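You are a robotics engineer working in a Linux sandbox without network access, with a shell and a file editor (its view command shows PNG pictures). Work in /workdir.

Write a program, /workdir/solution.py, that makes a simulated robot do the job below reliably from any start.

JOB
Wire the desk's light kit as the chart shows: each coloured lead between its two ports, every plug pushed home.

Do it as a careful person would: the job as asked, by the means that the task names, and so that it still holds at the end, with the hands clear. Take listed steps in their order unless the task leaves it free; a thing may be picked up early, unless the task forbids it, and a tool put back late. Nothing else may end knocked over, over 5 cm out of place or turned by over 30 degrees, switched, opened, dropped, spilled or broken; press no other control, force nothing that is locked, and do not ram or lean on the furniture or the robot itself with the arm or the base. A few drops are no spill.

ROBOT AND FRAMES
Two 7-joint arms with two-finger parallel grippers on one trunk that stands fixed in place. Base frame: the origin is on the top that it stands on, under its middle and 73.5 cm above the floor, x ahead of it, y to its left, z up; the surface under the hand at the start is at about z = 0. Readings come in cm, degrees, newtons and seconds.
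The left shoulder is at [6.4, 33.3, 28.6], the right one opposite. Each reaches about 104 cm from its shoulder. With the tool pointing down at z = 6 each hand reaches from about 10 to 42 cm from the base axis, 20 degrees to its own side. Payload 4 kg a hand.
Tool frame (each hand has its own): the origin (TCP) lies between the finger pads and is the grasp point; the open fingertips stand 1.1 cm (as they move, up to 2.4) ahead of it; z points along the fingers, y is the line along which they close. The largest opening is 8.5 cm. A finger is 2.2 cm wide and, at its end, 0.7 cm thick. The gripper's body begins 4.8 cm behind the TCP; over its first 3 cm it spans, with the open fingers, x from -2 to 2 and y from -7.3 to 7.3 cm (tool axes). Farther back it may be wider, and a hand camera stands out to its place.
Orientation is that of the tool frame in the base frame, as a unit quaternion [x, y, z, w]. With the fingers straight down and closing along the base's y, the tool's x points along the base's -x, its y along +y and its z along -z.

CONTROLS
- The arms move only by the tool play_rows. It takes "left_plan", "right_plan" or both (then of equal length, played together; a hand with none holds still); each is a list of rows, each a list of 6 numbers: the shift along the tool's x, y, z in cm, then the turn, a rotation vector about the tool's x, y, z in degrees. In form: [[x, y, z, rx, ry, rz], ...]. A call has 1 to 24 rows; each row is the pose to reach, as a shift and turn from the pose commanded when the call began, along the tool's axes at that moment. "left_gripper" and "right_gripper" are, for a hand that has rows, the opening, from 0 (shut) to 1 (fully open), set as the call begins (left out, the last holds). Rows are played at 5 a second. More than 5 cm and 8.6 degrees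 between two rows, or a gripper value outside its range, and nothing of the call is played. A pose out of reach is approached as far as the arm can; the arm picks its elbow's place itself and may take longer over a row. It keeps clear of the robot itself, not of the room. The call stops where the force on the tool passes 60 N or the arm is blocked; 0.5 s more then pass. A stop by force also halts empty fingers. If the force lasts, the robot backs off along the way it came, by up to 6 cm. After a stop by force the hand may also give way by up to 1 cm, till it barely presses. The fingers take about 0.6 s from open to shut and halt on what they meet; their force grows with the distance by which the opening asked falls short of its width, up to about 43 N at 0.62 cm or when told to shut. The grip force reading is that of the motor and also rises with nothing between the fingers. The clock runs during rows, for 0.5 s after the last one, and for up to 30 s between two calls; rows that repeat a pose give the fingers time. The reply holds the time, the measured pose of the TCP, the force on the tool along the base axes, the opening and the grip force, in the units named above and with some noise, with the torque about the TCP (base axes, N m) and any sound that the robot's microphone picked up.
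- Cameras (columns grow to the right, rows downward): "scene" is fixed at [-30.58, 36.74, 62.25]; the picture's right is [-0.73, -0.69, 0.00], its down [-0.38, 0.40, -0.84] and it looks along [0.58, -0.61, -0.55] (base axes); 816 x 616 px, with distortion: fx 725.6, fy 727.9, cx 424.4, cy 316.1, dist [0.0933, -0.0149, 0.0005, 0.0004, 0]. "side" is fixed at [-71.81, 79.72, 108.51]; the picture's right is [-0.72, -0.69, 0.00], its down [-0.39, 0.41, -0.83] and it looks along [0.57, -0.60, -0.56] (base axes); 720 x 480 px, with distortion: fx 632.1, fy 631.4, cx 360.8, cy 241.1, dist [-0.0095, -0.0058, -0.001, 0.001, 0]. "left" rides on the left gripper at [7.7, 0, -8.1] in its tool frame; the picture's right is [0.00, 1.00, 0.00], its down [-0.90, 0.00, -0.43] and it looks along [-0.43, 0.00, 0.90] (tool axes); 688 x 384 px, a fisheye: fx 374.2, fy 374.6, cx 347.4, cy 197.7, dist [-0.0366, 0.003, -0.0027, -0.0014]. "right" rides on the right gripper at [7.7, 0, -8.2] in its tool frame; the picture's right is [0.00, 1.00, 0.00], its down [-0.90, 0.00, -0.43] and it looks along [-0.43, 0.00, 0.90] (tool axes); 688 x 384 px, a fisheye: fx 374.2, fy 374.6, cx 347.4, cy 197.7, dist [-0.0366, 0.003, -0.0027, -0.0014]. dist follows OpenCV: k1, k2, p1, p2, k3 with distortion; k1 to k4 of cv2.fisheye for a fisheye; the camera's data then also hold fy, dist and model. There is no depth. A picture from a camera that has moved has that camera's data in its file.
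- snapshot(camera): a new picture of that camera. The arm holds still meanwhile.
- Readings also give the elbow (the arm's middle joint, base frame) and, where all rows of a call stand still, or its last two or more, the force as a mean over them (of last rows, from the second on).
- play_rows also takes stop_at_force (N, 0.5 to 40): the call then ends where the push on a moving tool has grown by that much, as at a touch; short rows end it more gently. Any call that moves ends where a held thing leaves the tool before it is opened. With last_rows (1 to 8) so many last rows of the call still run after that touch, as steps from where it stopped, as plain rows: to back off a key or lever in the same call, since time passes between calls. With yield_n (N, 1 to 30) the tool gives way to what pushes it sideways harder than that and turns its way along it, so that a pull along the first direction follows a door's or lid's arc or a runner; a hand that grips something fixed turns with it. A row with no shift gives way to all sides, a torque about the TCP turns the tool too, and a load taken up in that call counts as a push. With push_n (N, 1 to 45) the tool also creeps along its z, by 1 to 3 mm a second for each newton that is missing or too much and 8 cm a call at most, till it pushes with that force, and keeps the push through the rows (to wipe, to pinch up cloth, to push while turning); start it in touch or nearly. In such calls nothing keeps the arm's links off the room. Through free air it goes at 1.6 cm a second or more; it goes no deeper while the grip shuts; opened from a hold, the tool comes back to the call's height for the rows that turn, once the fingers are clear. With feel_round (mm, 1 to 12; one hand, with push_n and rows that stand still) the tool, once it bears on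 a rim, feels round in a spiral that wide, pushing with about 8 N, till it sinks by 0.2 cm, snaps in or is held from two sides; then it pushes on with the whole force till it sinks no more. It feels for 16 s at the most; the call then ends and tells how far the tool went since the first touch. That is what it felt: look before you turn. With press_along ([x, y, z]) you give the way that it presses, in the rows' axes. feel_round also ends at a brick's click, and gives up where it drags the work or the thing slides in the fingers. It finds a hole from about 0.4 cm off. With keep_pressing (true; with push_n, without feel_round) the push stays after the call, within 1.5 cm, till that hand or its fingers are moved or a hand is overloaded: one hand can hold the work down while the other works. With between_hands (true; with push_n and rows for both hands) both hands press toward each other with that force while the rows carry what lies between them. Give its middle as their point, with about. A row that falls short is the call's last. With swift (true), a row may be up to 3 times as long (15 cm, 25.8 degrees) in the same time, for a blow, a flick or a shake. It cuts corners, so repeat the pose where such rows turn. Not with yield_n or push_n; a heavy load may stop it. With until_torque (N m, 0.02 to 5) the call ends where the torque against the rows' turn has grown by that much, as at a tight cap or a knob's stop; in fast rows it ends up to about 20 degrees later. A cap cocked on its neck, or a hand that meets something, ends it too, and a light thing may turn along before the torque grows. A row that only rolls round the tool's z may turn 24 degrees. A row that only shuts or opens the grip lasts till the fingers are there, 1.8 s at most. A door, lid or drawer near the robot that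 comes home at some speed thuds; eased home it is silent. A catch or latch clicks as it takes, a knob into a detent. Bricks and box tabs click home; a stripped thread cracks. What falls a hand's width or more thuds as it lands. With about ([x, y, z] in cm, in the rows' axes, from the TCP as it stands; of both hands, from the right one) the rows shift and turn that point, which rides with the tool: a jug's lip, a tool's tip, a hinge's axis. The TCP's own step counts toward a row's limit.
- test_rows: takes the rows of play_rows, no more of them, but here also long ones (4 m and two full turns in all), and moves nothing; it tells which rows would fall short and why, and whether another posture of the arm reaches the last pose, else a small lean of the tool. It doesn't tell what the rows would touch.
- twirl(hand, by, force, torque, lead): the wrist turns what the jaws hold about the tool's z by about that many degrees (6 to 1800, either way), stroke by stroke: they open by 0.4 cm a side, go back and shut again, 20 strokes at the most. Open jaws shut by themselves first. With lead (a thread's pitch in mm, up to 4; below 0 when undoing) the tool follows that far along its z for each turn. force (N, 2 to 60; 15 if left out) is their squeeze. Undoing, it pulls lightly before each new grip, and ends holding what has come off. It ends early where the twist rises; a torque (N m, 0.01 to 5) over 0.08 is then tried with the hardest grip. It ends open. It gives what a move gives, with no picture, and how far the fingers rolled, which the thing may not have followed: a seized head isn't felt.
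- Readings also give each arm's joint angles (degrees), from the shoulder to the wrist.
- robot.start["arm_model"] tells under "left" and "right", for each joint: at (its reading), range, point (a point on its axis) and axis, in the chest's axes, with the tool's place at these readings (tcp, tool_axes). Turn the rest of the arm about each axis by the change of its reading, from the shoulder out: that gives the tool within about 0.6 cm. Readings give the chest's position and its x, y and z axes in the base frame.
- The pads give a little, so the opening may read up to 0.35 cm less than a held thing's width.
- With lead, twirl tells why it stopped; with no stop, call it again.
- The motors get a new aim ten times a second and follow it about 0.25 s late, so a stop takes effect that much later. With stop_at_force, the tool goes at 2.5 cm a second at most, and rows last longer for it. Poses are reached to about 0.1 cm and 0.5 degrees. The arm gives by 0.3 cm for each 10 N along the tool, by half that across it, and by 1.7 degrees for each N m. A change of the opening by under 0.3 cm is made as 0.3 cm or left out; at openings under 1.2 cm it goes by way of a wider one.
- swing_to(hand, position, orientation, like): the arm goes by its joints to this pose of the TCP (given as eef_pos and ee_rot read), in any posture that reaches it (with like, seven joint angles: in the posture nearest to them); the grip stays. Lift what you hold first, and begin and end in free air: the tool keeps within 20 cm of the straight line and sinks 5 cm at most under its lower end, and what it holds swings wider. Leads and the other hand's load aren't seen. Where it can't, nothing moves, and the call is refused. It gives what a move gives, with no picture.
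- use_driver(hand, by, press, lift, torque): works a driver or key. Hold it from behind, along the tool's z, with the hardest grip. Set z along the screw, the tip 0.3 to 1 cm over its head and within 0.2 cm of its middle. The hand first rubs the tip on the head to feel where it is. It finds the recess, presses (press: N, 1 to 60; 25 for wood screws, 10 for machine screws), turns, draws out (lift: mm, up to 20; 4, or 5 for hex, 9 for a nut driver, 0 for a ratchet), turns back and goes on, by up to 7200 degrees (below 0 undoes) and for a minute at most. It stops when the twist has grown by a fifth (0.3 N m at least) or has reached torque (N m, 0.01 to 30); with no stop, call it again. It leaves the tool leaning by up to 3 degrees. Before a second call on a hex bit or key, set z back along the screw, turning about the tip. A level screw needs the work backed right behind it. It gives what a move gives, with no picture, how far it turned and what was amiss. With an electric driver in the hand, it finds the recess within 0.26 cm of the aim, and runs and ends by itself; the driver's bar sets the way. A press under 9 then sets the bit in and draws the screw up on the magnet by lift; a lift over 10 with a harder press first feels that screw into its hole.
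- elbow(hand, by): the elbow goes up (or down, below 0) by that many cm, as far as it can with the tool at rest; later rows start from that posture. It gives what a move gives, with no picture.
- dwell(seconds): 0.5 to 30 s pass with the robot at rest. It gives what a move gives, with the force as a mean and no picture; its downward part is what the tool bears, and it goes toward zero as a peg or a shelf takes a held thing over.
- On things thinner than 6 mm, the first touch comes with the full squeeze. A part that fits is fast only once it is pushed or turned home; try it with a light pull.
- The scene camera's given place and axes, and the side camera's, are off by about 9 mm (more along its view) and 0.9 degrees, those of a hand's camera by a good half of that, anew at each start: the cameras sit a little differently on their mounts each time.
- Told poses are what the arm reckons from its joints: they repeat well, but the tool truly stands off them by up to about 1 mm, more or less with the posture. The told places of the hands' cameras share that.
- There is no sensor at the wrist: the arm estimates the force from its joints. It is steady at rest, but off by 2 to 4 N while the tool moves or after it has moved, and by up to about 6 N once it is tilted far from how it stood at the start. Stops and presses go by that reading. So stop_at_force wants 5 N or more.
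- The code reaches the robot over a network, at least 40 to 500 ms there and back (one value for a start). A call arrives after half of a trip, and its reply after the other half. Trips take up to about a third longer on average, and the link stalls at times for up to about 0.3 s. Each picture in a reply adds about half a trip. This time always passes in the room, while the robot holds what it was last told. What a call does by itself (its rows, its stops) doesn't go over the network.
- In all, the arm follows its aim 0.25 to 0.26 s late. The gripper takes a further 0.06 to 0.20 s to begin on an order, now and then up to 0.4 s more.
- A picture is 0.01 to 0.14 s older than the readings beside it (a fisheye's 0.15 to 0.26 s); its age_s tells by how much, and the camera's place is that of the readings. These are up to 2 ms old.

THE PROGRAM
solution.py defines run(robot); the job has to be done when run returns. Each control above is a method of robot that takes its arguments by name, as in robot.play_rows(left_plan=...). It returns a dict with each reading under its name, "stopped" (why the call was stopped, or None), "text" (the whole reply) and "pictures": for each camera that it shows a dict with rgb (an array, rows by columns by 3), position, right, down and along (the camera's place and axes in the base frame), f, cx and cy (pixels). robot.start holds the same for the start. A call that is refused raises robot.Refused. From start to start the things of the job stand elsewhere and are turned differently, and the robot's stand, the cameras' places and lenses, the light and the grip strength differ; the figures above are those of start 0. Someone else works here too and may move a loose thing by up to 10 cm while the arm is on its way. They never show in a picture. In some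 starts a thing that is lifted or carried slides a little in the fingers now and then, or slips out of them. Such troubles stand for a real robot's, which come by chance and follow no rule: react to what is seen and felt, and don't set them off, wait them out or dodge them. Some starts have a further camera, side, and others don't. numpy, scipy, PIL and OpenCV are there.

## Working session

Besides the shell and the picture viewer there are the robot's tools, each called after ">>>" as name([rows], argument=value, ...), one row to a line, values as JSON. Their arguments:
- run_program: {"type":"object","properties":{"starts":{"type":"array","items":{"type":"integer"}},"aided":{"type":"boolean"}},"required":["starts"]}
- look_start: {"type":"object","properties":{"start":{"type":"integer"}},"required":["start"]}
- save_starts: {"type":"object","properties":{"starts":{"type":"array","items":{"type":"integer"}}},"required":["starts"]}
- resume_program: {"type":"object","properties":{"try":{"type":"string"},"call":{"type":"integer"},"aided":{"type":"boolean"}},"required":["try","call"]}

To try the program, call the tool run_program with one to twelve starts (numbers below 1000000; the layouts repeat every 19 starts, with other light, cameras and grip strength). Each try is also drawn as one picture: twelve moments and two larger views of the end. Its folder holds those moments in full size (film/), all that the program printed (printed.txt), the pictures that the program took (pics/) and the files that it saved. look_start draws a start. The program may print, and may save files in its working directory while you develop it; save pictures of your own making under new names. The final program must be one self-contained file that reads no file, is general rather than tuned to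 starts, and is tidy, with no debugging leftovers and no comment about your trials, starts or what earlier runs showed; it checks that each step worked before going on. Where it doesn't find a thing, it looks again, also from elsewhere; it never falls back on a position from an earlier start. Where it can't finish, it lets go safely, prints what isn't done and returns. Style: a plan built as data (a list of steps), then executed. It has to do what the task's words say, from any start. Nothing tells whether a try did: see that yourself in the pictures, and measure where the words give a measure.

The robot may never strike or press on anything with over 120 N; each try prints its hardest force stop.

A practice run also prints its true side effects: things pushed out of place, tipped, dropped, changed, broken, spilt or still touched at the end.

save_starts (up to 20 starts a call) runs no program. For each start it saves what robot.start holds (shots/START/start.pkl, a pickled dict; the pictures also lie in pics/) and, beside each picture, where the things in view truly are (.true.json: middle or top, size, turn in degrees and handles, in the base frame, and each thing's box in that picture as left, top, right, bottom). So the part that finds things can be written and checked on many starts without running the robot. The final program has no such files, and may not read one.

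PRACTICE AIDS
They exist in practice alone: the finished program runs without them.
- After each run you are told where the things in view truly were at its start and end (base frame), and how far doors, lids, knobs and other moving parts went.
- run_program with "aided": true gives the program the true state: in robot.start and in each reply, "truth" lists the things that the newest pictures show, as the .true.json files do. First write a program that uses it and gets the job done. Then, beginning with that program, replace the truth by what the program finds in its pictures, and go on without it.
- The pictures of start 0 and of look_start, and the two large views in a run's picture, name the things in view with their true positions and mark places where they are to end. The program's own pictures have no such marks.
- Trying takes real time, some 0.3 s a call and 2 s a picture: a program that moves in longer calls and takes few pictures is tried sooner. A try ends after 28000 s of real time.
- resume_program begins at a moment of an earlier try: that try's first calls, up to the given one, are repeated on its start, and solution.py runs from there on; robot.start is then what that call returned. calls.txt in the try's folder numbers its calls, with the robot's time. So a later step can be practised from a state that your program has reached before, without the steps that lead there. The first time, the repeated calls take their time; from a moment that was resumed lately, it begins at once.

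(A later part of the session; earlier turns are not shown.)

```bash
cd /workdir && cat src/g_plan.py
```

```text
# ---------------------------------------------------------------- choosing what to do next

WIRING = {"black": ("PAD", "POWER USB"), "red": ("POWER 12 V", "DIMMER IN"),
          "yellow": ("DIMMER A", "SPOT"), "blue": ("DIMMER B", "STRIP")}
CONNECTIONS = [(colour, port) for colour, ports in WIRING.items() for port in ports]
FEET = np.array([[0, 0, 0], [6, 33, 0], [6, -33, 0]])  # where the robot's mast and arms stand on the desk
CARRY_HEIGHT = 6.3
LEANS = (0, 4, -4, 7, -7, 10, -10, 14, -14, 17, -17, 20, -20)  # of the hand towards the tip of a plug that it takes


@dataclass
class Carry:
    """One thing picked up and set down: a plug taken to a port or, without a port, a lead laid elsewhere."""
    plug: Plug
    grasp: tuple
    opening: float
    goal: tuple
    cost: float
    hand: Hand
    lift: float
    port: str = None
    roll: float = 0.0
    long_way: bool = False
    cord_point: np.ndarray = None
    posture: np.ndarray = None
    release: float = 0.0

    def resembles(self, other):
        return self.hand is other.hand and all(np.allclose(a[0], b[0], atol=1.5) and np.allclose(a[1], b[1], atol=0.1)
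                                               for a, b in ((self.grasp, other.grasp), (self.goal, other.goal)))

    def path(self, board):
        """The tool's poses from over the grasp to the goal, and up again.

        Before its port, a plug is held up where the camera sees only mat behind it.
        """
        (p, R), (goal, facing), inward = self.grasp, self.goal, board.axes[:, 0]
        sight = facing @ np.subtract([0, 0, 1.8], CAMERA_PLACE)
        back = inward * (np.clip(CARRY_HEIGHT * sight @ inward / -sight[2] + 0.6, 3.6, 9) if self.port else 0)
        free = p - inward * (1.5 if self.plug.port else 0)
        lifted = free + UP * self.lift
        over = (goal - back + UP * (CARRY_HEIGHT - PORT_HEIGHT if self.port else self.lift), facing)
        half_turn = Rot.from_rotvec(Rot.from_matrix(R.T @ facing).as_rotvec() / 2).as_matrix()
        halfway = (lifted + over[0]) / 2, turn(180 * self.long_way) @ R @ half_turn
        return [(p - HOVER * R[:, 2], R), (p, R), (free, R), (lifted, R), halfway, over, (goal, facing),
                (goal - 5 * facing[:, 2], facing)]

    def passes_the_robot(self):
        """Whether the hand and its camera keep off the mast and the other arm all through the turn on the way."""
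        p, R = batch(spread(self.path(self.hand.board)[3:6], 3, 15))
        log('    BLOCKED', self.plug.colour, self.port, self.long_way, round(self.cost, 1), gaps(hand_balls(p, R), self.hand.obstacles).min().round(1)) if gaps(hand_balls(p, R), self.hand.obstacles).min() <= 0.3 else 0
        return gaps(hand_balls(p, R), self.hand.obstacles).min() > 0.3


def batch(poses):
    """Poses as an array of places and an array of axes."""
    return map(np.array, zip(*poses))


def carried(pose, source, target):
    """The pose that a tool takes when it moves the frame source onto the frame target."""
    change = target[1] @ source[1].T
    return target[0] + change @ (pose[0] - source[0]), change @ pose[1]


def plug_balls(plug):
    wide = plug.colour == "black"
    return with_radius(plug.world(np.outer([-1.9, -0.7, 0, 0.7, 1.9], [1, 0, 0])),
                       [0.4, *[0.88 if wide else 0.75] * 3, 0.6 if wide else 0.35])


def furniture(board):
    """Balls along the edges that fingers coming from above could meet: the board, its neighbours, the robot's feet."""
    edges = [[(6, -27.3, 1.4), (-0.3, -27.3, 1.4), (-0.4, -24, 1.6), (-0.5, 32, 1.8)],
             [(4, -25.4, 4), (0, -25.4, 4), (0, 30.5, 4)], [(4, -25.4, 5.9), (0, -25.4, 5.9), (0, 30.5, 5.9)],
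             [(1.2, -25, 7), (1.2, 30.5, 7)], [(4, -25, 7), (4, 30.5, 7)],
             [(4, 34, 3.4), (-6.5, 34, 3.4), (-6.5, 42, 3.4)], [(-20, 44, 4), (4, 44, 4)],
             [(-19, -38, 2), (4, -38, 2)], [(-17, -38, 7.5), (4, -38, 7.5)]]
    points = [board.world(resample(np.array(edge, float), 0.6)) for edge in edges]
    circle = np.array([[np.cos(a), np.sin(a), 0] for a in np.linspace(0, 2 * np.pi, 48)])
    points += [circle * 5 + [x, y, z] for x, y, _ in FEET for z in (1, 5, 9)]
    return with_radius(np.vstack(points), 0.3)


def on_mat(board, points):
    """Which points lie on the free part of the desk."""
    x, y, _ = np.moveaxis(board.local(points), -1, 0)
    feet = np.linalg.norm(points[..., None, :2] - FEET[:, :2], axis=-1).min(-1)
    return (x < -1.2) & (y > -31) & (y < 33) & (feet > 6.5) & (points[..., 0] > 4)


def clearance(p, R, opening, balls, over_plug=False):
    """For a batch of grasps, the room between the balls and the fingers with the space that they close on."""
    near = balls[np.linalg.norm(balls[:, None, :2] - p[None, :, :2], axis=2).min(1) < 13]
    q = (near[None, :, :3] - p[:, None]) @ R
    q[..., 1] = abs(q[..., 1])
    boxes = finger_boxes(opening)
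    boxes[0, 0, 1] = 0
    room = np.full(q.shape[:2], 3.0)
    for low, high in boxes:
        room = np.minimum(room, np.linalg.norm(np.maximum(0, np.maximum(low - q, q - high)), axis=2) - near[:, 3])
    if over_plug:
        covering = (near[:, 2] > 1.5) & (near[:, 3] != 0.3) & (abs(q[..., 0]) < 3.0) & (q[..., 1] < 0.9)
        room[covering] = np.minimum(room[covering], 0)
    return room.min(1, initial=3.0)


def grasp_pose(point, yaw, lean, roll, opening, bite=0.6, floor=0.1):
    """Tool pose for a pinch at a point: bite deep in the fingers, or as deep as the floor under their tips allows."""
    R, tip = tool_down(yaw, lean, roll), fingertip(opening)
    droop = 1.1 * abs(R[2, 0]) + (opening / 2 + 0.7) * abs(R[2, 1])
    bite = min(bite, (point[2] - floor - droop) / -R[2, 2])
    return point - (tip - bite) * R[:, 2], R


@cache
def plug_holds(colour, opening):
    """Tool poses that take a lying plug for plugging it in, in the plug's own frame, and how unhandy each is."""
    height = half_body(colour)[2]
    choices = [(facing, lean, back + max(0.0, 0.042 * lean - 0.1)) for facing in (-1, 1) for lean in LEANS
               for back in (0.3, 0.75) if back < 0.5 or lean < 10]
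    p, R = batch(grasp_pose(np.array([-back, 0, height]), 180 * (facing < 0), -facing * lean, 0, opening)
                 for facing, lean, back in choices)
    costs = [(lean / 14) ** 2 * 0.7 + back - 0.3 + 0.5 * (facing > 0) for facing, lean, back in choices]
    return p - UP * height, R, costs


def headings_along(line):
    """The directions of a line's strides seen from above, in radians, without jumps."""
    x, y = np.diff(line[:, :2], axis=0).T
    return np.unwrap(np.arctan2(y, x))


def bending(headings):
    """The tightest bend in a cord, in radians a centimetre, from the headings along its lead."""
    return abs(headings[..., 3:-1] - headings[..., 1:-3]).max(-1) / 2


def dragged(line, anchored, index, shift, twist):
    """How a lead comes to lie for a batch of moves, each taking its line at an index, shifting and turning it there.

    The lead is a springy chain whose ends, the plugs, have most of the friction; an anchored first plug stays put.
    Gives the points of the line, the headings between them, and its tightest bend on the way.
    """
    count, lengths = len(line), np.linalg.norm(np.diff(line[:, :2], axis=0), axis=1)
    start = np.r_[line[0, :2], headings_along(line)]
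    bends, follows = np.diff(np.eye(count + 1)[2:], axis=0), np.tri(count, count - 1, -1)
    spring = 1000 * bends.T @ bends
    friction = np.r_[20, np.ones(count - 2), 20] * np.where(line[:, 2] > 0.9, 0.1, 1)
    friction[:2] += 1e4 * anchored
    held = abs(np.arange(count) - np.clip(index, 0.5, count - 1.5)[:, None]) < 1.1
    flat = line[:, 0] + 1j * line[:, 1]
    state, points, tightest = np.tile(start, (len(index), 1)), np.tile(flat, (len(index), 1)), 0.0
    for part in [*np.linspace(0, 1, 9)[1:], 0]:
        pinned = held & (part > 0)
        goal = (flat - flat[index, None]) * np.exp(1j * np.radians(twist * part))[:, None]
        goal = np.where(pinned, goal + (flat[index] + part * shift)[:, None], points)
        for _ in range(3):
            links = lengths * np.exp(1j * state[:, 2:])
            slopes = np.concatenate([np.broadcast_to([1, 1j], (*points.shape, 2)), 1j * links[:, None] * follows], 2)
            weights = np.where(pinned, 1e4, friction / (abs(goal - points) + 0.3))
            weighted = slopes.conj().transpose(0, 2, 1) * weights[:, None]
            pull = (weighted @ (goal - points)[..., None]).real - spring @ (state - 0.8 * start)[..., None]
            state = state + np.linalg.solve((weighted @ slopes).real + spring, pull)[..., 0]
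            points = state[:, :2] @ [[1], [1j]] + lengths * np.exp(1j * state[:, 2:]) @ follows.T
        tightest = np.maximum(tightest, bending(state[:, 2:]))
    return np.stack([points.real, points.imag, points.real * 0 + line[:, 2]], 2), state[:, 2:], tightest


def crowding(room):
    """The cost of a grasp that leaves the fingers this much room; 100 and more rules it out."""
    return np.where(room < 0.08, 100, 0) + 6 * np.maximum(0, 0.6 - room) ** 2 + 0.2 * np.maximum(0, 1.5 - room)


def loop_of(board, ports):
    """Where a lead will run once it is plugged into both ports."""
    a, b = (PORTS[name][0] for name in ports)
    radius = abs(a - b) / 2
    leg = SEATED + TIP + max(0.0, CORD_LENGTH + 0.5 - np.pi * radius) / 2 + 0.5
    bow = [(-leg - radius * np.sin(t), (a + b) / 2 + (a - b) / 2 * np.cos(t), 3.3) for t in np.linspace(0, np.pi, 12)]
    return board.world(resample(np.array([(0, a, 3.7), *bow, (0, b, 3.7)]), 0.5))


def depth_in(points, loop):
    """How far points lie inside a loop, seen from above; below 0 outside it."""
    outline = loop[:, :2].astype(np.float32)
    return np.array([cv2.pointPolygonTest(outline, (float(x), float(y)), True) for x, y, _ in points])


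def risk_under(points, loop, margin):
    """How surely things at these points are covered by a loop: 1 up to the margin outside it, 0 well beyond that."""
    return np.clip(1 + (depth_in(points, loop) + margin) / 2, 0, 1)


def crosses(line, other):
    """Whether two lines of points meet, seen from above."""
    a, b = (resample(np.array(points)[:, :2], 0.4) for points in (line, other))
    return np.linalg.norm(a[:, None] - b, axis=2).min() < 0.3


def side_by_side(colour, other):
    """Whether the chart has these two leads beside each other, so that they have no reason to cross."""
    a, b = (sorted(PORTS[port][0] for port in WIRING[name]) for name in (colour, other))
    return a[1] < b[0] or b[1] < a[0]


class Planner:
    """Chooses the next carry from the leads as they lie."""

    def __init__(self, hands, hand, leads, under, tries, barred):
        self.hands, self.hand, self.board = hands, hand, hand.board
        self.leads, self.under, self.tries, self.barred = leads, under, tries, barred
        self.fixed = furniture(self.board)
        self.loops = {colour: loop_of(self.board, ports) for colour, ports in WIRING.items()}
        self.loose = [plug for lead in leads.values() for plug in lead.plugs if not plug.home]
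        self.chance = np.random.default_rng(sum(tries.values()))
        self.arrivals = cache(self.arrivals)

    def partner(self, plug):
        return next(other for other in self.leads[plug.colour].plugs if other is not plug)

    def cord_from(self, plug):
        lead = self.leads[plug.colour]
        return lead.cord if lead.plugs[0] is plug else np.vstack([plug.world([-TIP, 0, 0]), lead.cord[-2::-1]])

    def line_to(self, plug):
        """The whole lead as points, from its other plug's middle to this one's."""
        partner = self.partner(plug)
        return np.vstack([partner.centre, partner.world([-TIP, 0, 0]), self.cord_from(plug)[-2::-1], plug.centre])

    def route(self, plug, port):
        """The way over the desk that the plug takes to the port."""
        return [plug.centre, *self.board.world([(-x, PORTS[port][0], PORT_HEIGHT) for x in (7, SEATED)])]

    def hooks(self, colour, way):
        """Whether carrying this lead along the way would take it back over one that it lies under, and link the two."""
        return any(crosses(way, self.line_to(self.leads[other].plugs[0]))
                   for other in self.under[colour] if side_by_side(colour, other))

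    def sweep(self, plug, headings):
        """How far the plug has to turn for a lead with these headings to end as a plain bow, with no curl."""
        first, last = np.degrees(headings[..., 0]), np.degrees(headings[..., -1])
        bow = -180 if self.port_for(plug) == WIRING[plug.colour][0] else 180
        return 360 * np.round((first + bow) / 360) + self.board.yaw - last

    def port_for(self, plug):
        """Which of its lead's two ports the plug goes to: the one left free, else the one on its own side."""
        left, right = WIRING[plug.colour]
        other = self.partner(plug)
        if plug.port or other.port:
            return plug.port or (left if other.port == right else right)
        return left if self.board.local(plug.centre)[1] > self.board.local(other.centre)[1] else right

    def others(self, colour):
        """Balls for everything but the lead of this colour."""
        leads = [lead for lead in self.leads.values() if lead.colour != colour and lead.plugs]
        return np.vstack([self.fixed] + [plug_balls(plug) for lead in leads for plug in lead.plugs]
                         + [with_radius(resample(lead.cord, 0.4), 0.24) for lead in leads])

    def arrivals(self, colour, port, opening):
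        """The holds with which an arm reaches the port: the hold's number, the arm, its roll and pose, the cost."""
        p, R, costs = plug_holds(colour, opening)
        found = []
        for hand in self.hands:
            home = seated_plug(hand.board, colour, port)
            for roll in (0,) if colour == "black" else (0, 10, -10, 18, -18):
                axes = home.axes @ turn(roll=roll)
                goal, facing = home.centre + p @ axes.T, axes @ R
                reached = np.minimum(hand.ease(goal, facing), hand.ease(goal + [-3.6, 0, 2.6], facing)) > 0
                extra = 0.06 * abs(roll) + 0.5 * (hand is not self.hand)
                found += [(k, hand, roll, (goal[k], facing[k]), costs[k] + extra) for k in np.flatnonzero(reached)]
        return found

    def insertions(self, plug, port, balls, plays=(0.3, 0.45, 0.7), margin=0.0):
        """Ways to take the plug to the port that have room and seem in reach, the best first."""
        found = []
        for play in plays:
            opening = 2 * (half_body(plug.colour)[1] + play)
            p, R, _ = plug_holds(plug.colour, opening)
            p, R = plug.world(p), plug.axes @ R
            room = crowding(clearance(p, R, opening, balls, True) - margin) + 5 * (0.7 - play) ** 2
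            eases = {hand: hand.ease_from_above(p, R) - margin for hand in self.hands}
            found += [Carry(plug, (p[k], R[k]), opening, goal, cost + room[k] + 0.15 * max(0, 3 - eases[hand][k]) ** 2,
                            hand, CARRY_HEIGHT - plug.centre[2], port, roll)
< truncated lines 287-292 >
... best first."""
        found = []
        for hand in self.hands:
            mine, kinds = [], set()
            for carry in carries:
                kind = tuple(np.round(np.r_[carry.grasp[1][:, :2].ravel() * 20, carry.goal[1][:, :2].ravel() * 20,
                                            carry.goal[0] / 3]))
                wanted = carry.hand is hand and kind not in kinds and len(mine) < 28
                if wanted and not any(map(carry.resembles, self.barred)) and carry.passes_the_robot():
                    mine.append(carry)
                    kinds.add(kind)
            if mine:
                postures, strains = hand.chain.postures([x.path(hand.board) for x in mine], hand.obstacles, hand.joints)
                found += [replace(carry, posture=q, cost=carry.cost + 0.1 * strain)
                          for carry, q, strain in zip(mine, postures, strains) if strain < 100]
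        return sorted(found, key=lambda carry: carry.cost)

    def own_balls(self, plug, beyond):
        """The plug's partner, and its cord from some centimetres on."""
        return np.vstack([plug_balls(self.partner(plug)), with_radius(self.cord_from(plug)[beyond:], 0.24)])

    def covering(self, plug):
        """What the lead will span once this plug is home: its whole loop, or one leg of it."""
        if self.partner(plug).port:
            return self.loops[plug.colour]
        y = PORTS[self.port_for(plug)][0]
        return self.board.world([(0, y - 0.4, 3), (-9, y - 0.4, 3), (-9, y + 0.4, 3), (0, y + 0.4, 3)])

    def trapped(self, plug, area):
        """For the other plugs on the desk, how surely each would come to lie under the area."""
        return [(risk_under([other.centre], area, 1.8)[0], other)
                for other in self.loose if other is not plug and not other.port]

    def ways_after(self, plug, balls, nearer=0.0, wider=0.0):
        """Ways for the partner of this plug from where it is likely to lie, or near there, once this one is home."""
        y = PORTS[self.port_for(plug)][0]
        offset = self.board.local(self.partner(plug).centre)[1] - y
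        side, pulled = np.sign(offset), np.clip((abs(offset) - 6) / 14, 0, 1)
        place = self.board.world([-10.5 - (3 - nearer) * pulled, y + side * (10 + 6.5 * pulled + wider), 0])
        yaw = self.board.yaw + side * (57 + (35 - 5 * nearer) * pulled)
        port = next(name for name in WIRING[plug.colour] if name != self.port_for(plug))
        return self.insertions(lying_plug(plug.colour, place, yaw), port, balls, (0.45,))

    def stranding(self, plug):
        """How likely it is that plugging this one in first drags its partner to where no arm can take it."""
        return np.mean([not self.ways_after(plug, self.fixed, *off) for off in ((0, 0), (4, 0), (0, 2), (4, 2))])

    def harm(self, plug):
        """How much trouble it makes for the rest of the job to plug this one in now.

        In turn: covering loose plugs now or later, covering cords, being pulled from under other leads, cutting them
        off from their ports, and leaving its own other plug hard to take.
        """
        colour, loop, area = plug.colour, self.loops[plug.colour], self.covering(plug)
        waiting = {other.colour for other in self.loose} - {colour}
        harm = 8 * sum(risk for risk, _ in self.trapped(plug, area))
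        harm += 2 * sum(risk for risk, other in self.trapped(plug, loop) if other.colour != colour)
        harm += 1.5 * sum(depth_in(self.leads[other].cord, loop).max() > 0 for other in waiting)
        harm += 4 * len(self.under[colour] & waiting)
        harm += 6 * sum(crosses(self.route(other, self.port_for(other)), area) and crosses(self.line_to(other), area)
                        for other in self.loose if side_by_side(colour, other.colour))
        if not self.partner(plug).port:
            ways = self.ways_after(plug, self.others(colour))
            harm += 2 + (min(0.5 * ways[0].cost, 2.5) if ways else 3)
            harm += 14 * max(0.0, self.stranding(plug) - self.stranding(self.partner(plug)))
        return harm

    def plugging(self, plug, port):
        """The ways to plug this one in from where it lies; none if it should rather be laid elsewhere first."""
        tried, shifted = self.tries[port, "plug"], self.tries[port, "shift"]
        hooking = shifted < 3 and self.hooks(plug.colour, self.route(plug, port))
        if plug.quality <= 0.7 or tried > 2 + 2 * shifted or hooking:
            return []
        sweep = self.sweep(plug, headings_along(self.line_to(plug)))
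        long_way = not plug.port and 180 < abs(sweep) < 250 and shifted < 3
        balls = np.vstack([self.others(plug.colour), self.own_balls(plug, 4)])
        return [replace(carry, long_way=long_way) for carry in self.insertions(plug, port, balls)]

    def choose(self):
        """The carries that would serve best now, the best first."""
        direct, ranked = {plug: self.plugging(plug, self.port_for(plug)) for plug in self.loose}, []
        for plug, ways in direct.items():
            port = self.port_for(plug)
            harm = self.harm(plug) + 1.5 * self.tries[port, "plug"] + 1.5 * self.tries[port, "shift"] * (not ways)
            # A lead that can't be taken at either end has to be moved sooner or later, so that counts for less.
            detour = 6 if ways or direct.get(self.partner(plug)) else 3
            ranked.append((harm + (ways[0].cost if ways else detour), harm, detour, plug))
            log('  rank', plug.colour, port, plug.centre, round(plug.yaw), round(plug.quality, 2), 'harm', round(harm, 1), 'way', round(ways[0].cost, 1) if ways else None)
        lowest, best = np.inf, []
        for estimate, harm, detour, plug in sorted(ranked, key=lambda entry: entry[0]):
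            if estimate < lowest:
                cost, ways = self.work_out(plug, self.with_postures(direct[plug]), detour)
                if harm + cost < lowest:
                    lowest, best = harm + cost, ways
        return best if best and best[0].cost < 20 else self.unplugging() or best

    def unplugging(self):
        """A last resort: ways to take out a plug whose cord covers a loose one, and to lay it on the desk."""
        def distance(plug):
            leg = self.line_to(plug)[-8:, :2]
            return min(np.linalg.norm(leg - other.centre[:2], axis=1).min() for other in self.loose)

        homes = [plug for lead in self.leads.values() for plug in lead.plugs
                 if plug.home and self.loose and distance(plug) < 4 and not self.tries[plug.port, "unplug"]]
        return next(filter(None, map(self.shifts, sorted(homes, key=distance))), [])

    def work_out(self, plug, ways, detour):
        """The cost and the carries of taking on this plug next, which may mean moving it, or one in its way, first."""
        if not ways:
            ways = self.shifts(plug)
            return detour + max(0, ways[0].cost - 9) if ways else np.inf, ways
        area, patience = self.covering(plug), 2 + 3 * self.tries[self.port_for(plug), "unplug"]
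        for risk, other in self.trapped(plug, area):
            if risk > 0.7 and self.tries[self.port_for(other), "shift"] < patience:
                freeing = self.shifts(other, area if other.colour == plug.colour else self.loops[plug.colour])
                return (ways[0].cost, freeing) if freeing and freeing[0].cost < 15 else (ways[0].cost + 8, ways)
        return ways[0].cost, ways

    def handholds(self, plug, line, balls):
        """Places on the lead's line where fingers have room and reach: cost, index on the line, pose, opening, arm."""
        found, bodies, lead = [], {0: self.partner(plug), len(line) - 1: plug}, self.leads[plug.colour]
        plain = lead.plain[::-1 if lead.plugs[0] is plug else 1]
        places = [i for i, body in bodies.items() if body.quality > 0.7 and not body.port] \
            + [i for i in range(2, len(line) - 2) if plain[i - 1] > 0.6]
        for i in [len(line) - 1] if plug.port else places:
            yaw = bodies[i].yaw if i in bodies else bearing_of(line[i + 1] - line[i - 1])
            choices = list(product((180, 0), (0, 10, -10, 20, -20), (0, 12, -12) if i in bodies else (0,)))
            opening, *depth = (2 * half_body(plug.colour)[1] + 0.8,) if i in bodies else (1.7, 1.5, 0.0)
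            p, R = batch(grasp_pose(line[i], yaw + flip, lean, roll, opening, *depth) for flip, lean, roll in choices)
            costs = crowding(clearance(p, R, opening, balls) - 0.1)
            costs += 0.8 * (i not in bodies) + 0.08 * (len(line) - i) + 3 * (line[i, 2] > 1)
            costs += [(lean / 14) ** 2 + 0.15 * abs(roll) + 100 * (abs(lean) + abs(roll) > 30)
                      + 0.4 * (np.cos(np.radians(yaw + flip)) > 0.5) for flip, lean, roll in choices]
            for hand in self.hands:
                ease = hand.ease_from_above(p, R)
                extra = 0.15 * np.maximum(0, 3 - ease) ** 2 + 0.5 * (hand is not self.hand)
                found += [(costs[k] + extra[k], i, (p[k], R[k]), opening, hand)
                          for k in np.flatnonzero((costs < 50) & (ease > 0))]
        return found

    def tugs(self, plug, line, balls):
        """Moves of the lead that an arm can make, picked by chance: the carry, its index, its shift and twist."""
        holds, found = self.handholds(plug, line, balls), []
        leads = self.others(plug.colour)[len(self.fixed):]
        overhead = np.linalg.norm(line[:, None, :2] - leads[leads[:, 2] > 2, :2], axis=2).min(initial=9) < 1.5
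        odds = np.exp(-np.array([hold[0] for hold in holds]) / 2)
        rise = 0.15 - bool(plug.port) * (PORT_HEIGHT - half_body(plug.colour)[2])
        for k in self.chance.choice(len(holds), 2500, p=odds / odds.sum()) if holds else ():
            cost, i, grasp, opening, hand = holds[k]
            shift = self.chance.uniform(2, 14) * np.exp(2j * np.pi * self.chance.random())
            twist = self.chance.normal(0, 22)
            place = line[i] + [shift.real, shift.imag, rise]
            taut = self.partner(plug).home and np.linalg.norm(place - line[1]) > 0.92 * (i - 1)
            if len(found) < 500 and not taut and on_mat(self.board, place):
                goal = carried(grasp, (line[i], np.eye(3)), (place, turn(twist)))
                if hand.ease_from_above(goal[0][None], goal[1][None]) > 0.5:
                    body = {0: self.partner(plug), len(line) - 1: plug}.get(i)
                    carry = Carry(body or plug, grasp, opening, goal, cost + 0.12 * abs(shift) + 0.01 * abs(twist),
                                  hand, 0.8 if overhead or plug.port else 2.5, cord_point=None if body else line[i])
                    found.append((carry, i, shift, twist))
        return found

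    def prospect(self, plug, port, balls):
        """How badly a plug would lie for plugging in, allowing for its coming to lie a little off."""
        ways = self.insertions(plug, port, balls, (0.45,))
        if ways:
            safe = self.insertions(plug, port, balls, (0.45,), margin=1.0)
            return 0.4 * min(ways[0].cost, 7) + (0.3 * min(safe[0].cost, 7) if safe else 3)
        p, R = batch([grasp_pose(plug.centre, plug.yaw + 180, 0, 0, 2.8)])
        return 9 + 2 * max(0, 1.5 - clearance(p, R, 2.8, balls, True)[0]) \
            + 0.4 * max(0, 3 - max(hand.ease(p, R)[0] for hand in self.hands))

    def drawbacks(self, plug, line, lines, headings, tightest, avoid):
        """What is wrong with each of the ways in which the lead could come to lie, apart from its plug's place.

        In turn: lying across other leads, hardly having moved, curls, kinks, a long turn to the port, leaving the mat,
        the other plug coming close to the board, and either plug lying where a lead is going to run.
        """
        partner, others = self.partner(plug), self.others(plug.colour)[len(self.fixed)::2]
        crossings = np.linalg.norm(lines[:, :, None, :2] - others[:, :2], axis=3).min(2, initial=9) < 0.9
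        costs = 0.25 * np.minimum(crossings.sum(1), 8)
        costs += 3 * np.maximum(0, 2.5 - np.linalg.norm(lines[:, -1] - plug.centre, axis=1))
        costs += 30 * np.maximum(0, ((headings[:, 5:] - headings[:, :-5]) ** 2).sum(1) / 25 - 0.45)
        costs += 35 * np.maximum(0, tightest - max(0.43, bending(headings_along(line)) + 0.05))
        costs += 0.04 * np.maximum(0, abs(self.sweep(plug, headings)) - 130)
        costs += 6 * (~on_mat(self.board, lines) & on_mat(self.board, line)).sum(1)
        closest = max(-5, self.board.local(partner.centre)[0] + 0.2)
        costs += 1.5 * np.maximum(0, self.board.local(lines[:, 0])[:, 0] - closest)
        areas = [(0.4, self.loops[other]) for other in {x.colour for x in self.loose} - {plug.colour}]
        areas += [] if avoid is None else [(4.6, avoid)]
        for (weight, area), end in product(areas, (-1,) if partner.home else (-1, 0)):
            costs += weight * risk_under(lines[:, end], area, 2.5)
        return costs

    def shifts(self, plug, avoid=None):
        """Ways to lay the plug where it can be picked up, by pulling at its lead, the best first."""
        colour, port, partner, line = plug.colour, self.port_for(plug), self.partner(plug), self.line_to(plug)
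        balls = np.vstack([self.others(colour)] + [plug_balls(partner)] * bool(partner.port))
        tugs = self.tugs(plug, line, balls)
        if not tugs:
            return []
        carries, *moves = zip(*tugs)
        lines, headings, tightest = dragged(line, partner.home, *map(np.array, moves))
        costs = self.drawbacks(plug, line, lines, headings, tightest, avoid) + [carry.cost for carry in carries]
        prospects, found = {}, []
        for k in np.argsort(costs)[:300]:
            laid = lying_plug(colour, lines[k, -1], np.degrees(headings[k, -1]))
            spot = (*np.round(laid.centre[:2]), round(laid.yaw / 15))
            if spot not in prospects:
                prospects[spot] = self.prospect(laid, port, balls) + 8 * self.hooks(colour, self.route(laid, port))
            found.append(replace(carries[k], cost=costs[k] + prospects[spot]))
        found = [self.with_room(carry, balls) for carry in sorted(found, key=lambda x: x.cost)[:80]]
        return self.with_postures(sorted((carry for carry in found if carry.cost < 100), key=lambda x: x.cost))

    def with_room(self, carry, balls):
        """The shift with a cost for what the fingers would run into, and the widest opening that they can let go by."""
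        p, R = batch(spread(carry.path(self.board)[3:-1], 1.5, 20))
        cost = 100 * (clearance(p, R, carry.opening, self.fixed).min() < 0.1) + 8 * self.hooks(carry.plug.colour, p) \
            + 7 * max(0, 0.4 - clearance(p, R, carry.opening, balls).min())
        wide = [opening for opening in (2.6, 3.4, 4.2) if clearance(p[-1:], R[-1:], opening, balls)[0] > 0.3]
        return replace(carry, cost=carry.cost + cost, release=max(wide, default=0.0))
```

```bash
cd /workdir && cat src/h_job.py
```

```text
# ---------------------------------------------------------------- the steps

# Views of the ports: the camera's yaw and lean, how far it is before them, and the end of the row that it favours.
PORT_VIEWS = [(90, 0, 10, 0), (50, 8, 13, 0), (0, 12, 15, 1), (0, 12, 15, -1), (-50, 8, 13, 0), (-90, 0, 10, 0)]
MOST_CARRIES, MOST_SETBACKS = 45, 30


class Setback(Exception):
    """A step did not come off."""


def require(condition, trouble):
    if not condition:
        raise Setback(trouble)


def camera_at(p, R):
    """The tool pose that puts the hand's camera at p."""
    return p - R @ CAMERA_PLACE, R


class Job:
    """The steps of the job, and what is known between them. A step may return further steps to be done next."""

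    def __init__(self, robot):
        self.left, self.right = self.hands = [Hand(robot, side) for side in ("left", "right")]
        for hand, other in (self.hands, self.hands[::-1]):
            hand.obstacles = np.vstack([MAST_BALLS, other.rest_balls])
        self.hand, self.port_views, self.calibrated, self.barred = self.right, [], [], []
        self.views, self.leads, self.under, self.tries, self.clicks = [], {}, {}, Counter(), Counter()
        self.planned, self.carry, self.held, self.vain_looks = None, None, None, 0

    def missing(self):
        """The ports whose plugs were not seen to be home at the last look."""
        home = {plug.port for lead in self.leads.values() for plug in lead.plugs if plug.home}
        return [(colour, port) for colour, port in CONNECTIONS if port not in home]

    def park(self):
        require(self.hand.travel(*self.hand.rest, self.hand.rest_joints), "the arm did not get to its resting place")

    def use(self, hand):
        """Hands the desk over to this arm."""
        if hand is not self.hand:
            self.park()
            self.hand = hand

    def seek_board(self):
        """Looks for the row of ports, from one place after another."""
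        for x, y in [(17, -16), (14, 2), (20, -30), (11, -14), (24, -12)]:
            if self.hand.travel(*camera_at([x, y, 20], tool_down(0, 12))) and (board := find_board(self.hand.look())):
                self.left.board = self.right.board = board
                return
        raise Setback("the kit's board was not found")

    def view_ports(self):
        """Takes pictures of the empty ports from several sides, where this arm gets a good view with ease."""
        hand, board = self.hand, self.hand.board
        hand.grip(2)
        for yaw, lean, back, end in PORT_VIEWS:
            R, places = tool_down(yaw * hand.outward, lean), board.world([(-back, y, 20) for y in range(-27, 40, 3)])
            rays = np.array([board.port(name) for name in PORTS]) - places[:, None]
            across, down, ahead = np.moveaxis(rays @ R @ CAMERA_AXES, 2, 0)
            in_picture = (abs(across) < 1.1 * ahead) & (abs(down) < 0.48 * ahead)
            shown = (in_picture & (np.linalg.norm(rays, axis=2) < 32)).sum(1)
            poses = [camera_at(place, R) for place in places]
            postures, strains = hand.chain.postures([[pose] for pose in poses], hand.obstacles, hand.joints)
            k = np.argmax(shown - 0.08 * strains + 0.15 * end * hand.outward * places[:, 1])
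            if strains[k] < 100 and shown[k] and hand.travel(*poses[k], postures[k]):
                self.port_views.append((hand.look(), self.hands.index(hand)))

    def calibrate(self):
        """Works out where the ports are, and how each hand's camera sits on its mount."""
        require(self.port_views, "the ports were not seen")
        for hand, fit in zip(self.hands, adjust(*zip(*self.port_views), self.hand.board)):
            if fit:
                hand.mount, hand.board = fit
                self.calibrated.append(hand)
        require(self.calibrated, "the pictures of the ports do not agree")

    def plugged(self, views):
        """The plugs that are seen in their ports, and whether each is home.

        The finest measure is how much farther a plug stands out than the others. One that was not heard to click is
        allowed next to nothing, and one that was a little. If it was pushed in anew and clicked again, it need only
        look seated.
        """
        found = {}
        for colour, port in CONNECTIONS:
            plug, short = standing_out(views, self.hand.board, colour, port)
            log('   port', port, round(plug.quality, 2), round(short, 2), self.clicks[port] > 0)
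            if plug.quality > (0.45 if self.clicks[port] else 0.75) and short < 1:
                found[plug] = short
            else:
                self.clicks[port] = 0
        usual = np.median([0, *found.values()])
        limits = min(0.1, usual + 0.06), min(0.25, usual + 0.13), 0.25
        return [replace(plug, home=short < limits[min(self.clicks[plug.port], 2)]) for plug, short in found.items()]

    def survey(self):
        """Looks down on the desk till all the leads are made out, or there is no further place to look from."""
        if self.hand not in self.calibrated:
            self.use(self.calibrated[0])
        hand, board = self.hand, self.hand.board
        views = self.views = []
        for stations in ([(-1, 15, 36), (-1, -13, 36)], [(-6, 28, 32), (-6, 1, 32), (-6, -26, 32)]):
            places = board.world(stations)
            places[:, 1] = np.clip(places[:, 1], hand.base[1] - 58, hand.base[1] + 58)
            for place in places[::1 if hand.aim[0][1] > places[:, 1].mean() else -1]:
                if hand.travel(*camera_at(place, tool_down(180, -5))):
                    if hand.width < 8:
                        hand.grip(8.5)
                    views.append(hand.look())
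            require(views, "the arm did not get over the desk")
            seated = self.plugged(views)
            self.leads = {colour: find_lead(views, board, colour, [plug for plug in seated if plug.colour == colour])
                          for colour in WIRING}
            if all(lead.plugs and all(x.home or x.quality > 0.7 for x in lead.plugs) for lead in self.leads.values()):
                break
        found = {colour: lead for colour, lead in self.leads.items() if lead.plugs}
        self.under = {colour: {other for other in found if other != colour and lies_under(views, lead, found[other])}
                      for colour, lead in found.items()}
        log('  under', self.under)

    def decide(self):
        """Lists the steps of the next carry; none once the job is done."""
        if not self.missing() or sum(self.tries.values()) >= MOST_CARRIES:
            return []
        planner = Planner(self.calibrated, self.hand, self.leads, self.under, self.tries, self.barred)
        ways = planner.choose()
        if not ways:
            self.tries["look"] += 1
            self.vain_looks += 1
            other = self.calibrated[self.calibrated.index(self.hand) - 1]
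            return [(self.use, other), (self.survey,), (self.decide,)] if self.vain_looks < 4 else []
        first, self.vain_looks = ways[0], 0
        kind = "plug" if first.port else "unplug" if first.plug.home else "shift"
        self.tries[planner.port_for(first.plug), kind] += 1
        log('CARRY', first.plug.colour, first.port, first.hand.side, first.plug.centre, round(first.plug.yaw), 'grasp', first.grasp[0], first.grasp[1][:, 2], 'FWD' if first.grasp[1][:, 0] @ first.plug.axes[:, 0] < 0 else 'REV', 'goal', first.goal[0], first.cord_point, round(first.cost, 1), round(first.opening, 1), first.roll, first.posture.round())
        return [(self.use, first.hand), (self.approach, [way for way in ways if way.hand is first.hand][:4]),
                (self.take_aim,), (self.pinch,), (self.bring,), (self.push_home if first.port else self.set_down,),
                (self.let_go,), (self.survey,), (self.decide,)]

    def approach(self, ways):
        """Goes over the plug, for the first of these ways that the arm can follow to its end."""
        for way in ways:
            self.planned, self.carry = way, replace(way)
            hover, *rest = way.path(self.hand.board)
            self.hand.grip(way.opening)
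            if self.hand.travel(*hover, way.posture) and self.hand.can_follow(*rest):
                return
            self.barred.append(way)
        raise Setback("the arm can't follow the way")

    def require_way(self, is_open, trouble):
        """Unless its way is open, gives up the carry and keeps its like from being planned again."""
        if not is_open:
            self.barred.append(self.planned)
            raise Setback(trouble)

    def take_aim(self):
        """Checks from close by that the lead still lies there, and corrects the grasp."""
        hand, carry = self.hand, self.carry
        view, old = hand.look(), carry.plug
        if carry.cord_point is None:
            plug = fit_plug([view], hand.board, old, [0.4, 0.4, 0, 0, 0, 8])
            log('    aim', plug.centre - old.centre, round(plug.yaw - old.yaw, 1), round(plug.quality, 2))
            moved = np.linalg.norm(plug.centre - old.centre)
            require(plug.quality > 0.65 and moved < 0.9, "the plug is not where it was")
            if not old.port and may_be_propped(old, self.leads):
                plug = tilted([*self.views, view], hand.board, plug)
            carry.plug, carry.grasp = plug, carried(carry.grasp, (old.centre, old.axes), (plug.centre, plug.axes))
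        else:
            p, R = carry.grasp
            offset = cord_offset(view, hand.board, old.colour, carry.cord_point, R[:, 1])
            log('    aim cord', offset)
            require(offset is not None, "the cord is not where it was")
            carry.grasp = p + offset * R[:, 1], R
        self.require_way(hand.can_follow(*carry.path(hand.board)[1:]), "the arm can't follow the corrected way")

    def pinch(self):
        """Lowers the fingers round the plug or cord and shuts them."""
        hand, carry = self.hand, self.carry
        p, R = carry.grasp
        hand.move((p - 6 * R[:, 2], R))
        arrived = hand.move((p, R), step=0.4, stop_at_force=7)
        require(np.linalg.norm(hand.pose[0] - p) < (0.4 if arrived else 0.25), "the fingers came down on something")
        hand.grip(0)
        self.held = Plug(carry.plug.colour, (carry.plug.centre - hand.pose[0]) @ R * [1, 0, 1], R.T @ carry.plug.axes)
        require(self.has_hold(), "the fingers did not close on what they were meant to")

    def has_hold(self):
        """Whether the opening is that of the plug or cord that should be in the fingers."""
        if self.carry.cord_point is not None:
            return 0.12 < self.hand.width < 0.8
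        return abs(self.hand.width - 2 * half_body(self.held.colour)[1]) < 0.22

    def bring(self):
        """Lifts what is held and takes it over its goal, giving up if the cord is caught on something."""
        arrived = self.hand.move(*self.carry.path(self.hand.board)[2:-2], step=0.5, stop_at_force=12)
        require(self.has_hold(), "it slipped out of the fingers")
        self.require_way(arrived, "the lead is caught, or the arm can't go on")

    def set_down(self):
        """Lays the lead on the desk; the next survey shows how it came to lie."""
        self.hand.move(self.carry.goal, step=0.4, stop_at_force=7)
        self.hand.grip(max(self.carry.opening, self.carry.release))
        self.held = None

    def line_up(self, pitch):
        """Looks how the plug sits in the fingers. Gives the tool pose at which it is home, its nose up by pitch."""
        hand, (p, R) = self.hand, self.hand.pose
        if np.linalg.norm(hand.aim[0] - p) > 0.12:
            hand.aim = hand.pose
        believed = replace(self.held, centre=p + R @ self.held.centre, axes=R @ self.held.axes)
        views = [hand.look()]
        plug = fit_plug(views, hand.board, believed, [0.3, 0, 0.15, 0, 0, 0])
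        # Unless the plug has plainly slid up or down, the grasp tells its height better than one picture does.
        if abs(plug.centre[2] - believed.centre[2]) < 0.2:
            plug = fit_plug(views, hand.board, believed, [0.3, 0, 0, 0, 0, 0])
        log('    held', (plug.centre - believed.centre) @ believed.axes, Rot.from_matrix(believed.axes.T @ plug.axes).as_rotvec(degrees=True), round(plug.quality, 2), 'believed', believed.centre)
        require(plug.quality > 0.4, "the plug is not seen in the fingers")
        home = seated_plug(hand.board, plug.colour, self.carry.port)
        return carried((p, R), (plug.centre, plug.axes), (home.centre, home.axes @ turn(0, pitch, self.carry.roll)))

    def push_home(self):
        """Sets the plug to the port, feels for the hole if it bears on the rim, and pushes till it clicks."""
        hand, inward = self.hand, self.hand.board.axes[:, 0]
        lookout, pitch = hand.aim, 0
        for _ in range(3):
            goal, R = self.line_up(pitch)
            self.require_way(hand.can_follow((goal - 1.6 * inward, R), (goal, R)), "the arm can't bring it to the port")

            def short():
                return (goal - hand.pose[0]) @ inward

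            hand.clicked = False
            require(hand.move((goal - 1.6 * inward, R), step=0.5, stop_at_force=12), "the way to the port is barred")
            hand.move((goal + 1.2 * inward, R), step=0.25, stop_at_force=12)
            log('    touch', round(short(), 2), hand.pose[0] - goal)
            if 0.75 < short() < 1.5 and not hand.clicked and self.has_hold():
                hand.play([hand.aim] * 5, push_n=25, feel_round=4, press_along=(inward @ R).tolist())
                log('    felt', round(short(), 2), hand.pose[0] - goal)
            # The arm gives, so the push grows with the distance by which it is sent past the port. A stop by force
            # draws the hand back a little, so there is one firm push even if the plug has clicked already.
            seat = hand.pose[0] + short() * inward
            for past in (1.3, 1.9, 2.5):
                if short() < 0.85 and self.has_hold() and -hand.force @ inward < 34:
                    hand.move((seat + past * inward, R), step=0.15, stop_at_force=36)
                    log('    pushed', round(short(), 2), hand.pose[0] - goal, hand.clicked)
                if hand.clicked:
                    break
            rise = hand.pose[0][2] - goal[2]
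            hand.move((seat - short() * inward, R), settle=0)
            require(self.has_hold(), "it slipped out of the fingers")
            self.clicks[self.carry.port] += hand.clicked
            # Without a click, a plug is let go only if it seems to be fully in and holds against a light pull.
            deep, drawn_out = short() < 0.1, (seat - (short() + 2.5) * inward, R)
            if hand.clicked or (deep and not hand.move(drawn_out, step=0.15, stop_at_force=8)):
                self.held = None
                return
            require(not deep, "the plug slid in the fingers instead of going in")
            require(hand.move(drawn_out, lookout, step=0.4, stop_at_force=30), "the plug is stuck")
            # A plug that hangs nose down in the fingers lifts the hand when its tip finds the hole, and the reverse.
            if abs(rise) < 0.15:
                break
            pitch += 7 * np.sign(rise)
            log('    RETRY', round(rise, 2), pitch)
        raise Setback("the plug did not go in")

    def put_back(self):
        """After a setback, lays what the fingers still hold where it came from, or else on the desk right below."""
        hand = self.hand
        if self.held is not None and hand.width > 0.12:
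            (p, R), (back, facing) = hand.aim, self.carry.grasp
            if self.carry.plug.port:
                back = back - hand.board.axes[:, 0] * 5 - UP * (PORT_HEIGHT - half_body(self.held.colour)[2])
            if np.linalg.norm(p - back) > 0.5:
                high = max(p[2], back[2] + 2)
                p = p - hand.board.axes[:, 0] * np.clip(hand.board.local(p)[0] + 4, 0, 2) * bool(self.carry.port)
                if not hand.move((p, R), (np.r_[back[:2], high], facing), (back, facing), step=0.5, stop_at_force=12):
                    hand.move((np.r_[hand.aim[0][:2], back[2]], hand.aim[1]), step=0.4, stop_at_force=7)
        self.held = None

    def let_go(self):
        """Opens the fingers, no more than there is room for, and takes them up out of the leads."""
        hand = self.hand
        if hand.width < 1.9:
            hand.grip(max(hand.width + 1.0, self.carry.opening if self.carry else 0))
        p, R = hand.aim
        if p[2] < 10:
            hand.move((p - 5 * R[:, 2], R), step=1.5, settle=0)
        hand.move((np.r_[hand.aim[0][:2], max(hand.aim[0][2], 12)], hand.aim[1]), settle=0)
        if not hand.glide(hand.raised(hand.aim[0], 16)):
            hand.swing(hand.raised(hand.aim[0], 22), hand.aim[1], hand.joints)


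def run(robot):
    job = Job(robot)
    opening = [(job.use, job.left), (job.seek_board,), (job.view_ports,), (job.use, job.right), (job.view_ports,),
               (job.calibrate,), (job.use, job.left), (job.survey,), (job.decide,)]
    letting_go = [(job.put_back,), (job.let_go,)]
    recovery = letting_go + [(job.survey,), (job.decide,)]
    plan, setbacks = list(opening), 0
    while plan:
        step, *arguments = plan.pop(0)
        log(' step', step.__name__, job.hand.side, round(job.hand.reply['clock']))
        try:
            plan = (step(*arguments) or []) + plan
        except (Setback, robot.Refused) as setback:
            print(f"{step.__name__}: {setback}")
            log('SETBACK', step.__name__, setback)
            setbacks += 1
            if not job.calibrated:
                plan = list(opening) if setbacks < 3 else []
            elif setbacks < MOST_SETBACKS:
                plan = list(recovery)
            else:
                plan = list(letting_go) if setbacks == MOST_SETBACKS else []
    job.hand.travel(*job.hand.rest, job.hand.rest_joints)
    for colour, port in job.missing():
        print(f"Not done: the {colour} plug is not home in {port}.")
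    if not job.missing():
        print("All four leads are wired as the chart shows, with every plug home.")
```

```bash
cd /workdir && python - <<'E'
from PIL import Image, ImageDraw
d='runs/037_start608/pics/'
def sheet(names,out,cols=2):
    ims=[Image.open(d+n+'.png').convert('RGB') for n in names]
    w,h=ims[0].size
    rows=(len(ims)+cols-1)//cols
    S=Image.new('RGB',(w*cols,h*rows))
    for i,(im,n) in enumerate(zip(ims,names)):
        ImageDraw.Draw(im).text((5,5),n,fill=(255,0,255))
        S.paste(im,((i%cols)*w,(i//cols)*h))
    S.save(out)
sheet(['059_left','062_left','067_left','086_left','089_left','094_left','104_left','118_left'],'/tmp/s1.png')
sheet(['121_left','124_left','126_left','133_left','148_left','151_left','153_left','155_left'],'/tmp/s2.png')
E
cut -c1-170 runs/037_start608/calls.txt | sed -n 45,135p
```

```text
45 89.5 s play_rows
46 89.7 s snapshot
47 92.9 s swing_to
48 93.1 s snapshot
49 104.1 s play_rows
50 109.3 s swing_to
51 109.5 s test_rows
52 109.6 s snapshot
53 109.9 s test_rows
54 111.0 s play_rows
55 115.1 s play_rows
56 116.7 s play_rows
57 122.2 s play_rows
58 125.2 s play_rows
59 127.5 s play_rows
60 129.2 s play_rows
61 130.6 s play_rows
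62 131.7 s play_rows
63 131.9 s test_rows
64 133.2 s play_rows
65 136.9 s swing_to
66 138.8 s play_rows
67 138.9 s snapshot
68 142.2 s swing_to
69 142.4 s snapshot
70 152.6 s play_rows
71 156.3 s swing_to
72 156.5 s test_rows
73 156.6 s snapshot
74 157.0 s test_rows
75 158.1 s play_rows
76 162.2 s play_rows
77 163.8 s play_rows
78 169.3 s play_rows
79 174.7 s play_rows
80 176.2 s play_rows
81 176.4 s snapshot
82 176.7 s test_rows
83 179.0 s play_rows
84 181.3 s play_rows
85 184.8 s play_rows
86 185.7 s play_rows
87 187.1 s play_rows
88 188.6 s play_rows
89 189.5 s play_rows
90 189.7 s test_rows
91 190.9 s play_rows
92 192.8 s swing_to
93 194.5 s play_rows
94 194.6 s snapshot
95 197.8 s swing_to
96 198.0 s snapshot
97 206.7 s swing_to
98 206.8 s snapshot
99 209.9 s swing_to
100 210.1 s snapshot
101 212.1 s swing_to
102 212.3 s snapshot
103 228.3 s play_rows
104 230.4 s swing_to
105 230.6 s test_rows
106 230.8 s snapshot
107 231.1 s test_rows
108 232.3 s play_rows
109 236.4 s play_rows
110 237.8 s play_rows
111 241.3 s play_rows
112 243.6 s play_rows
113 245.2 s play_rows
114 246.7 s play_rows
115 247.6 s play_rows
116 247.8 s test_rows
117 249.0 s play_rows
118 251.8 s swing_to
119 253.5 s play_rows
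120 253.7 s snapshot
121 256.9 s swing_to
122 257.0 s snapshot
123 266.3 s swing_to
124 266.5 s snapshot
125 269.3 s swing_to
126 269.5 s snapshot
127 271.5 s swing_to
128 271.7 s snapshot
129 285.6 s play_rows
130 289.6 s swing_to
131 289.8 s test_rows
132 289.9 s snapshot
133 290.2 s test_rows
134 291.3 s play_rows
135 295.4 s play_rows
```

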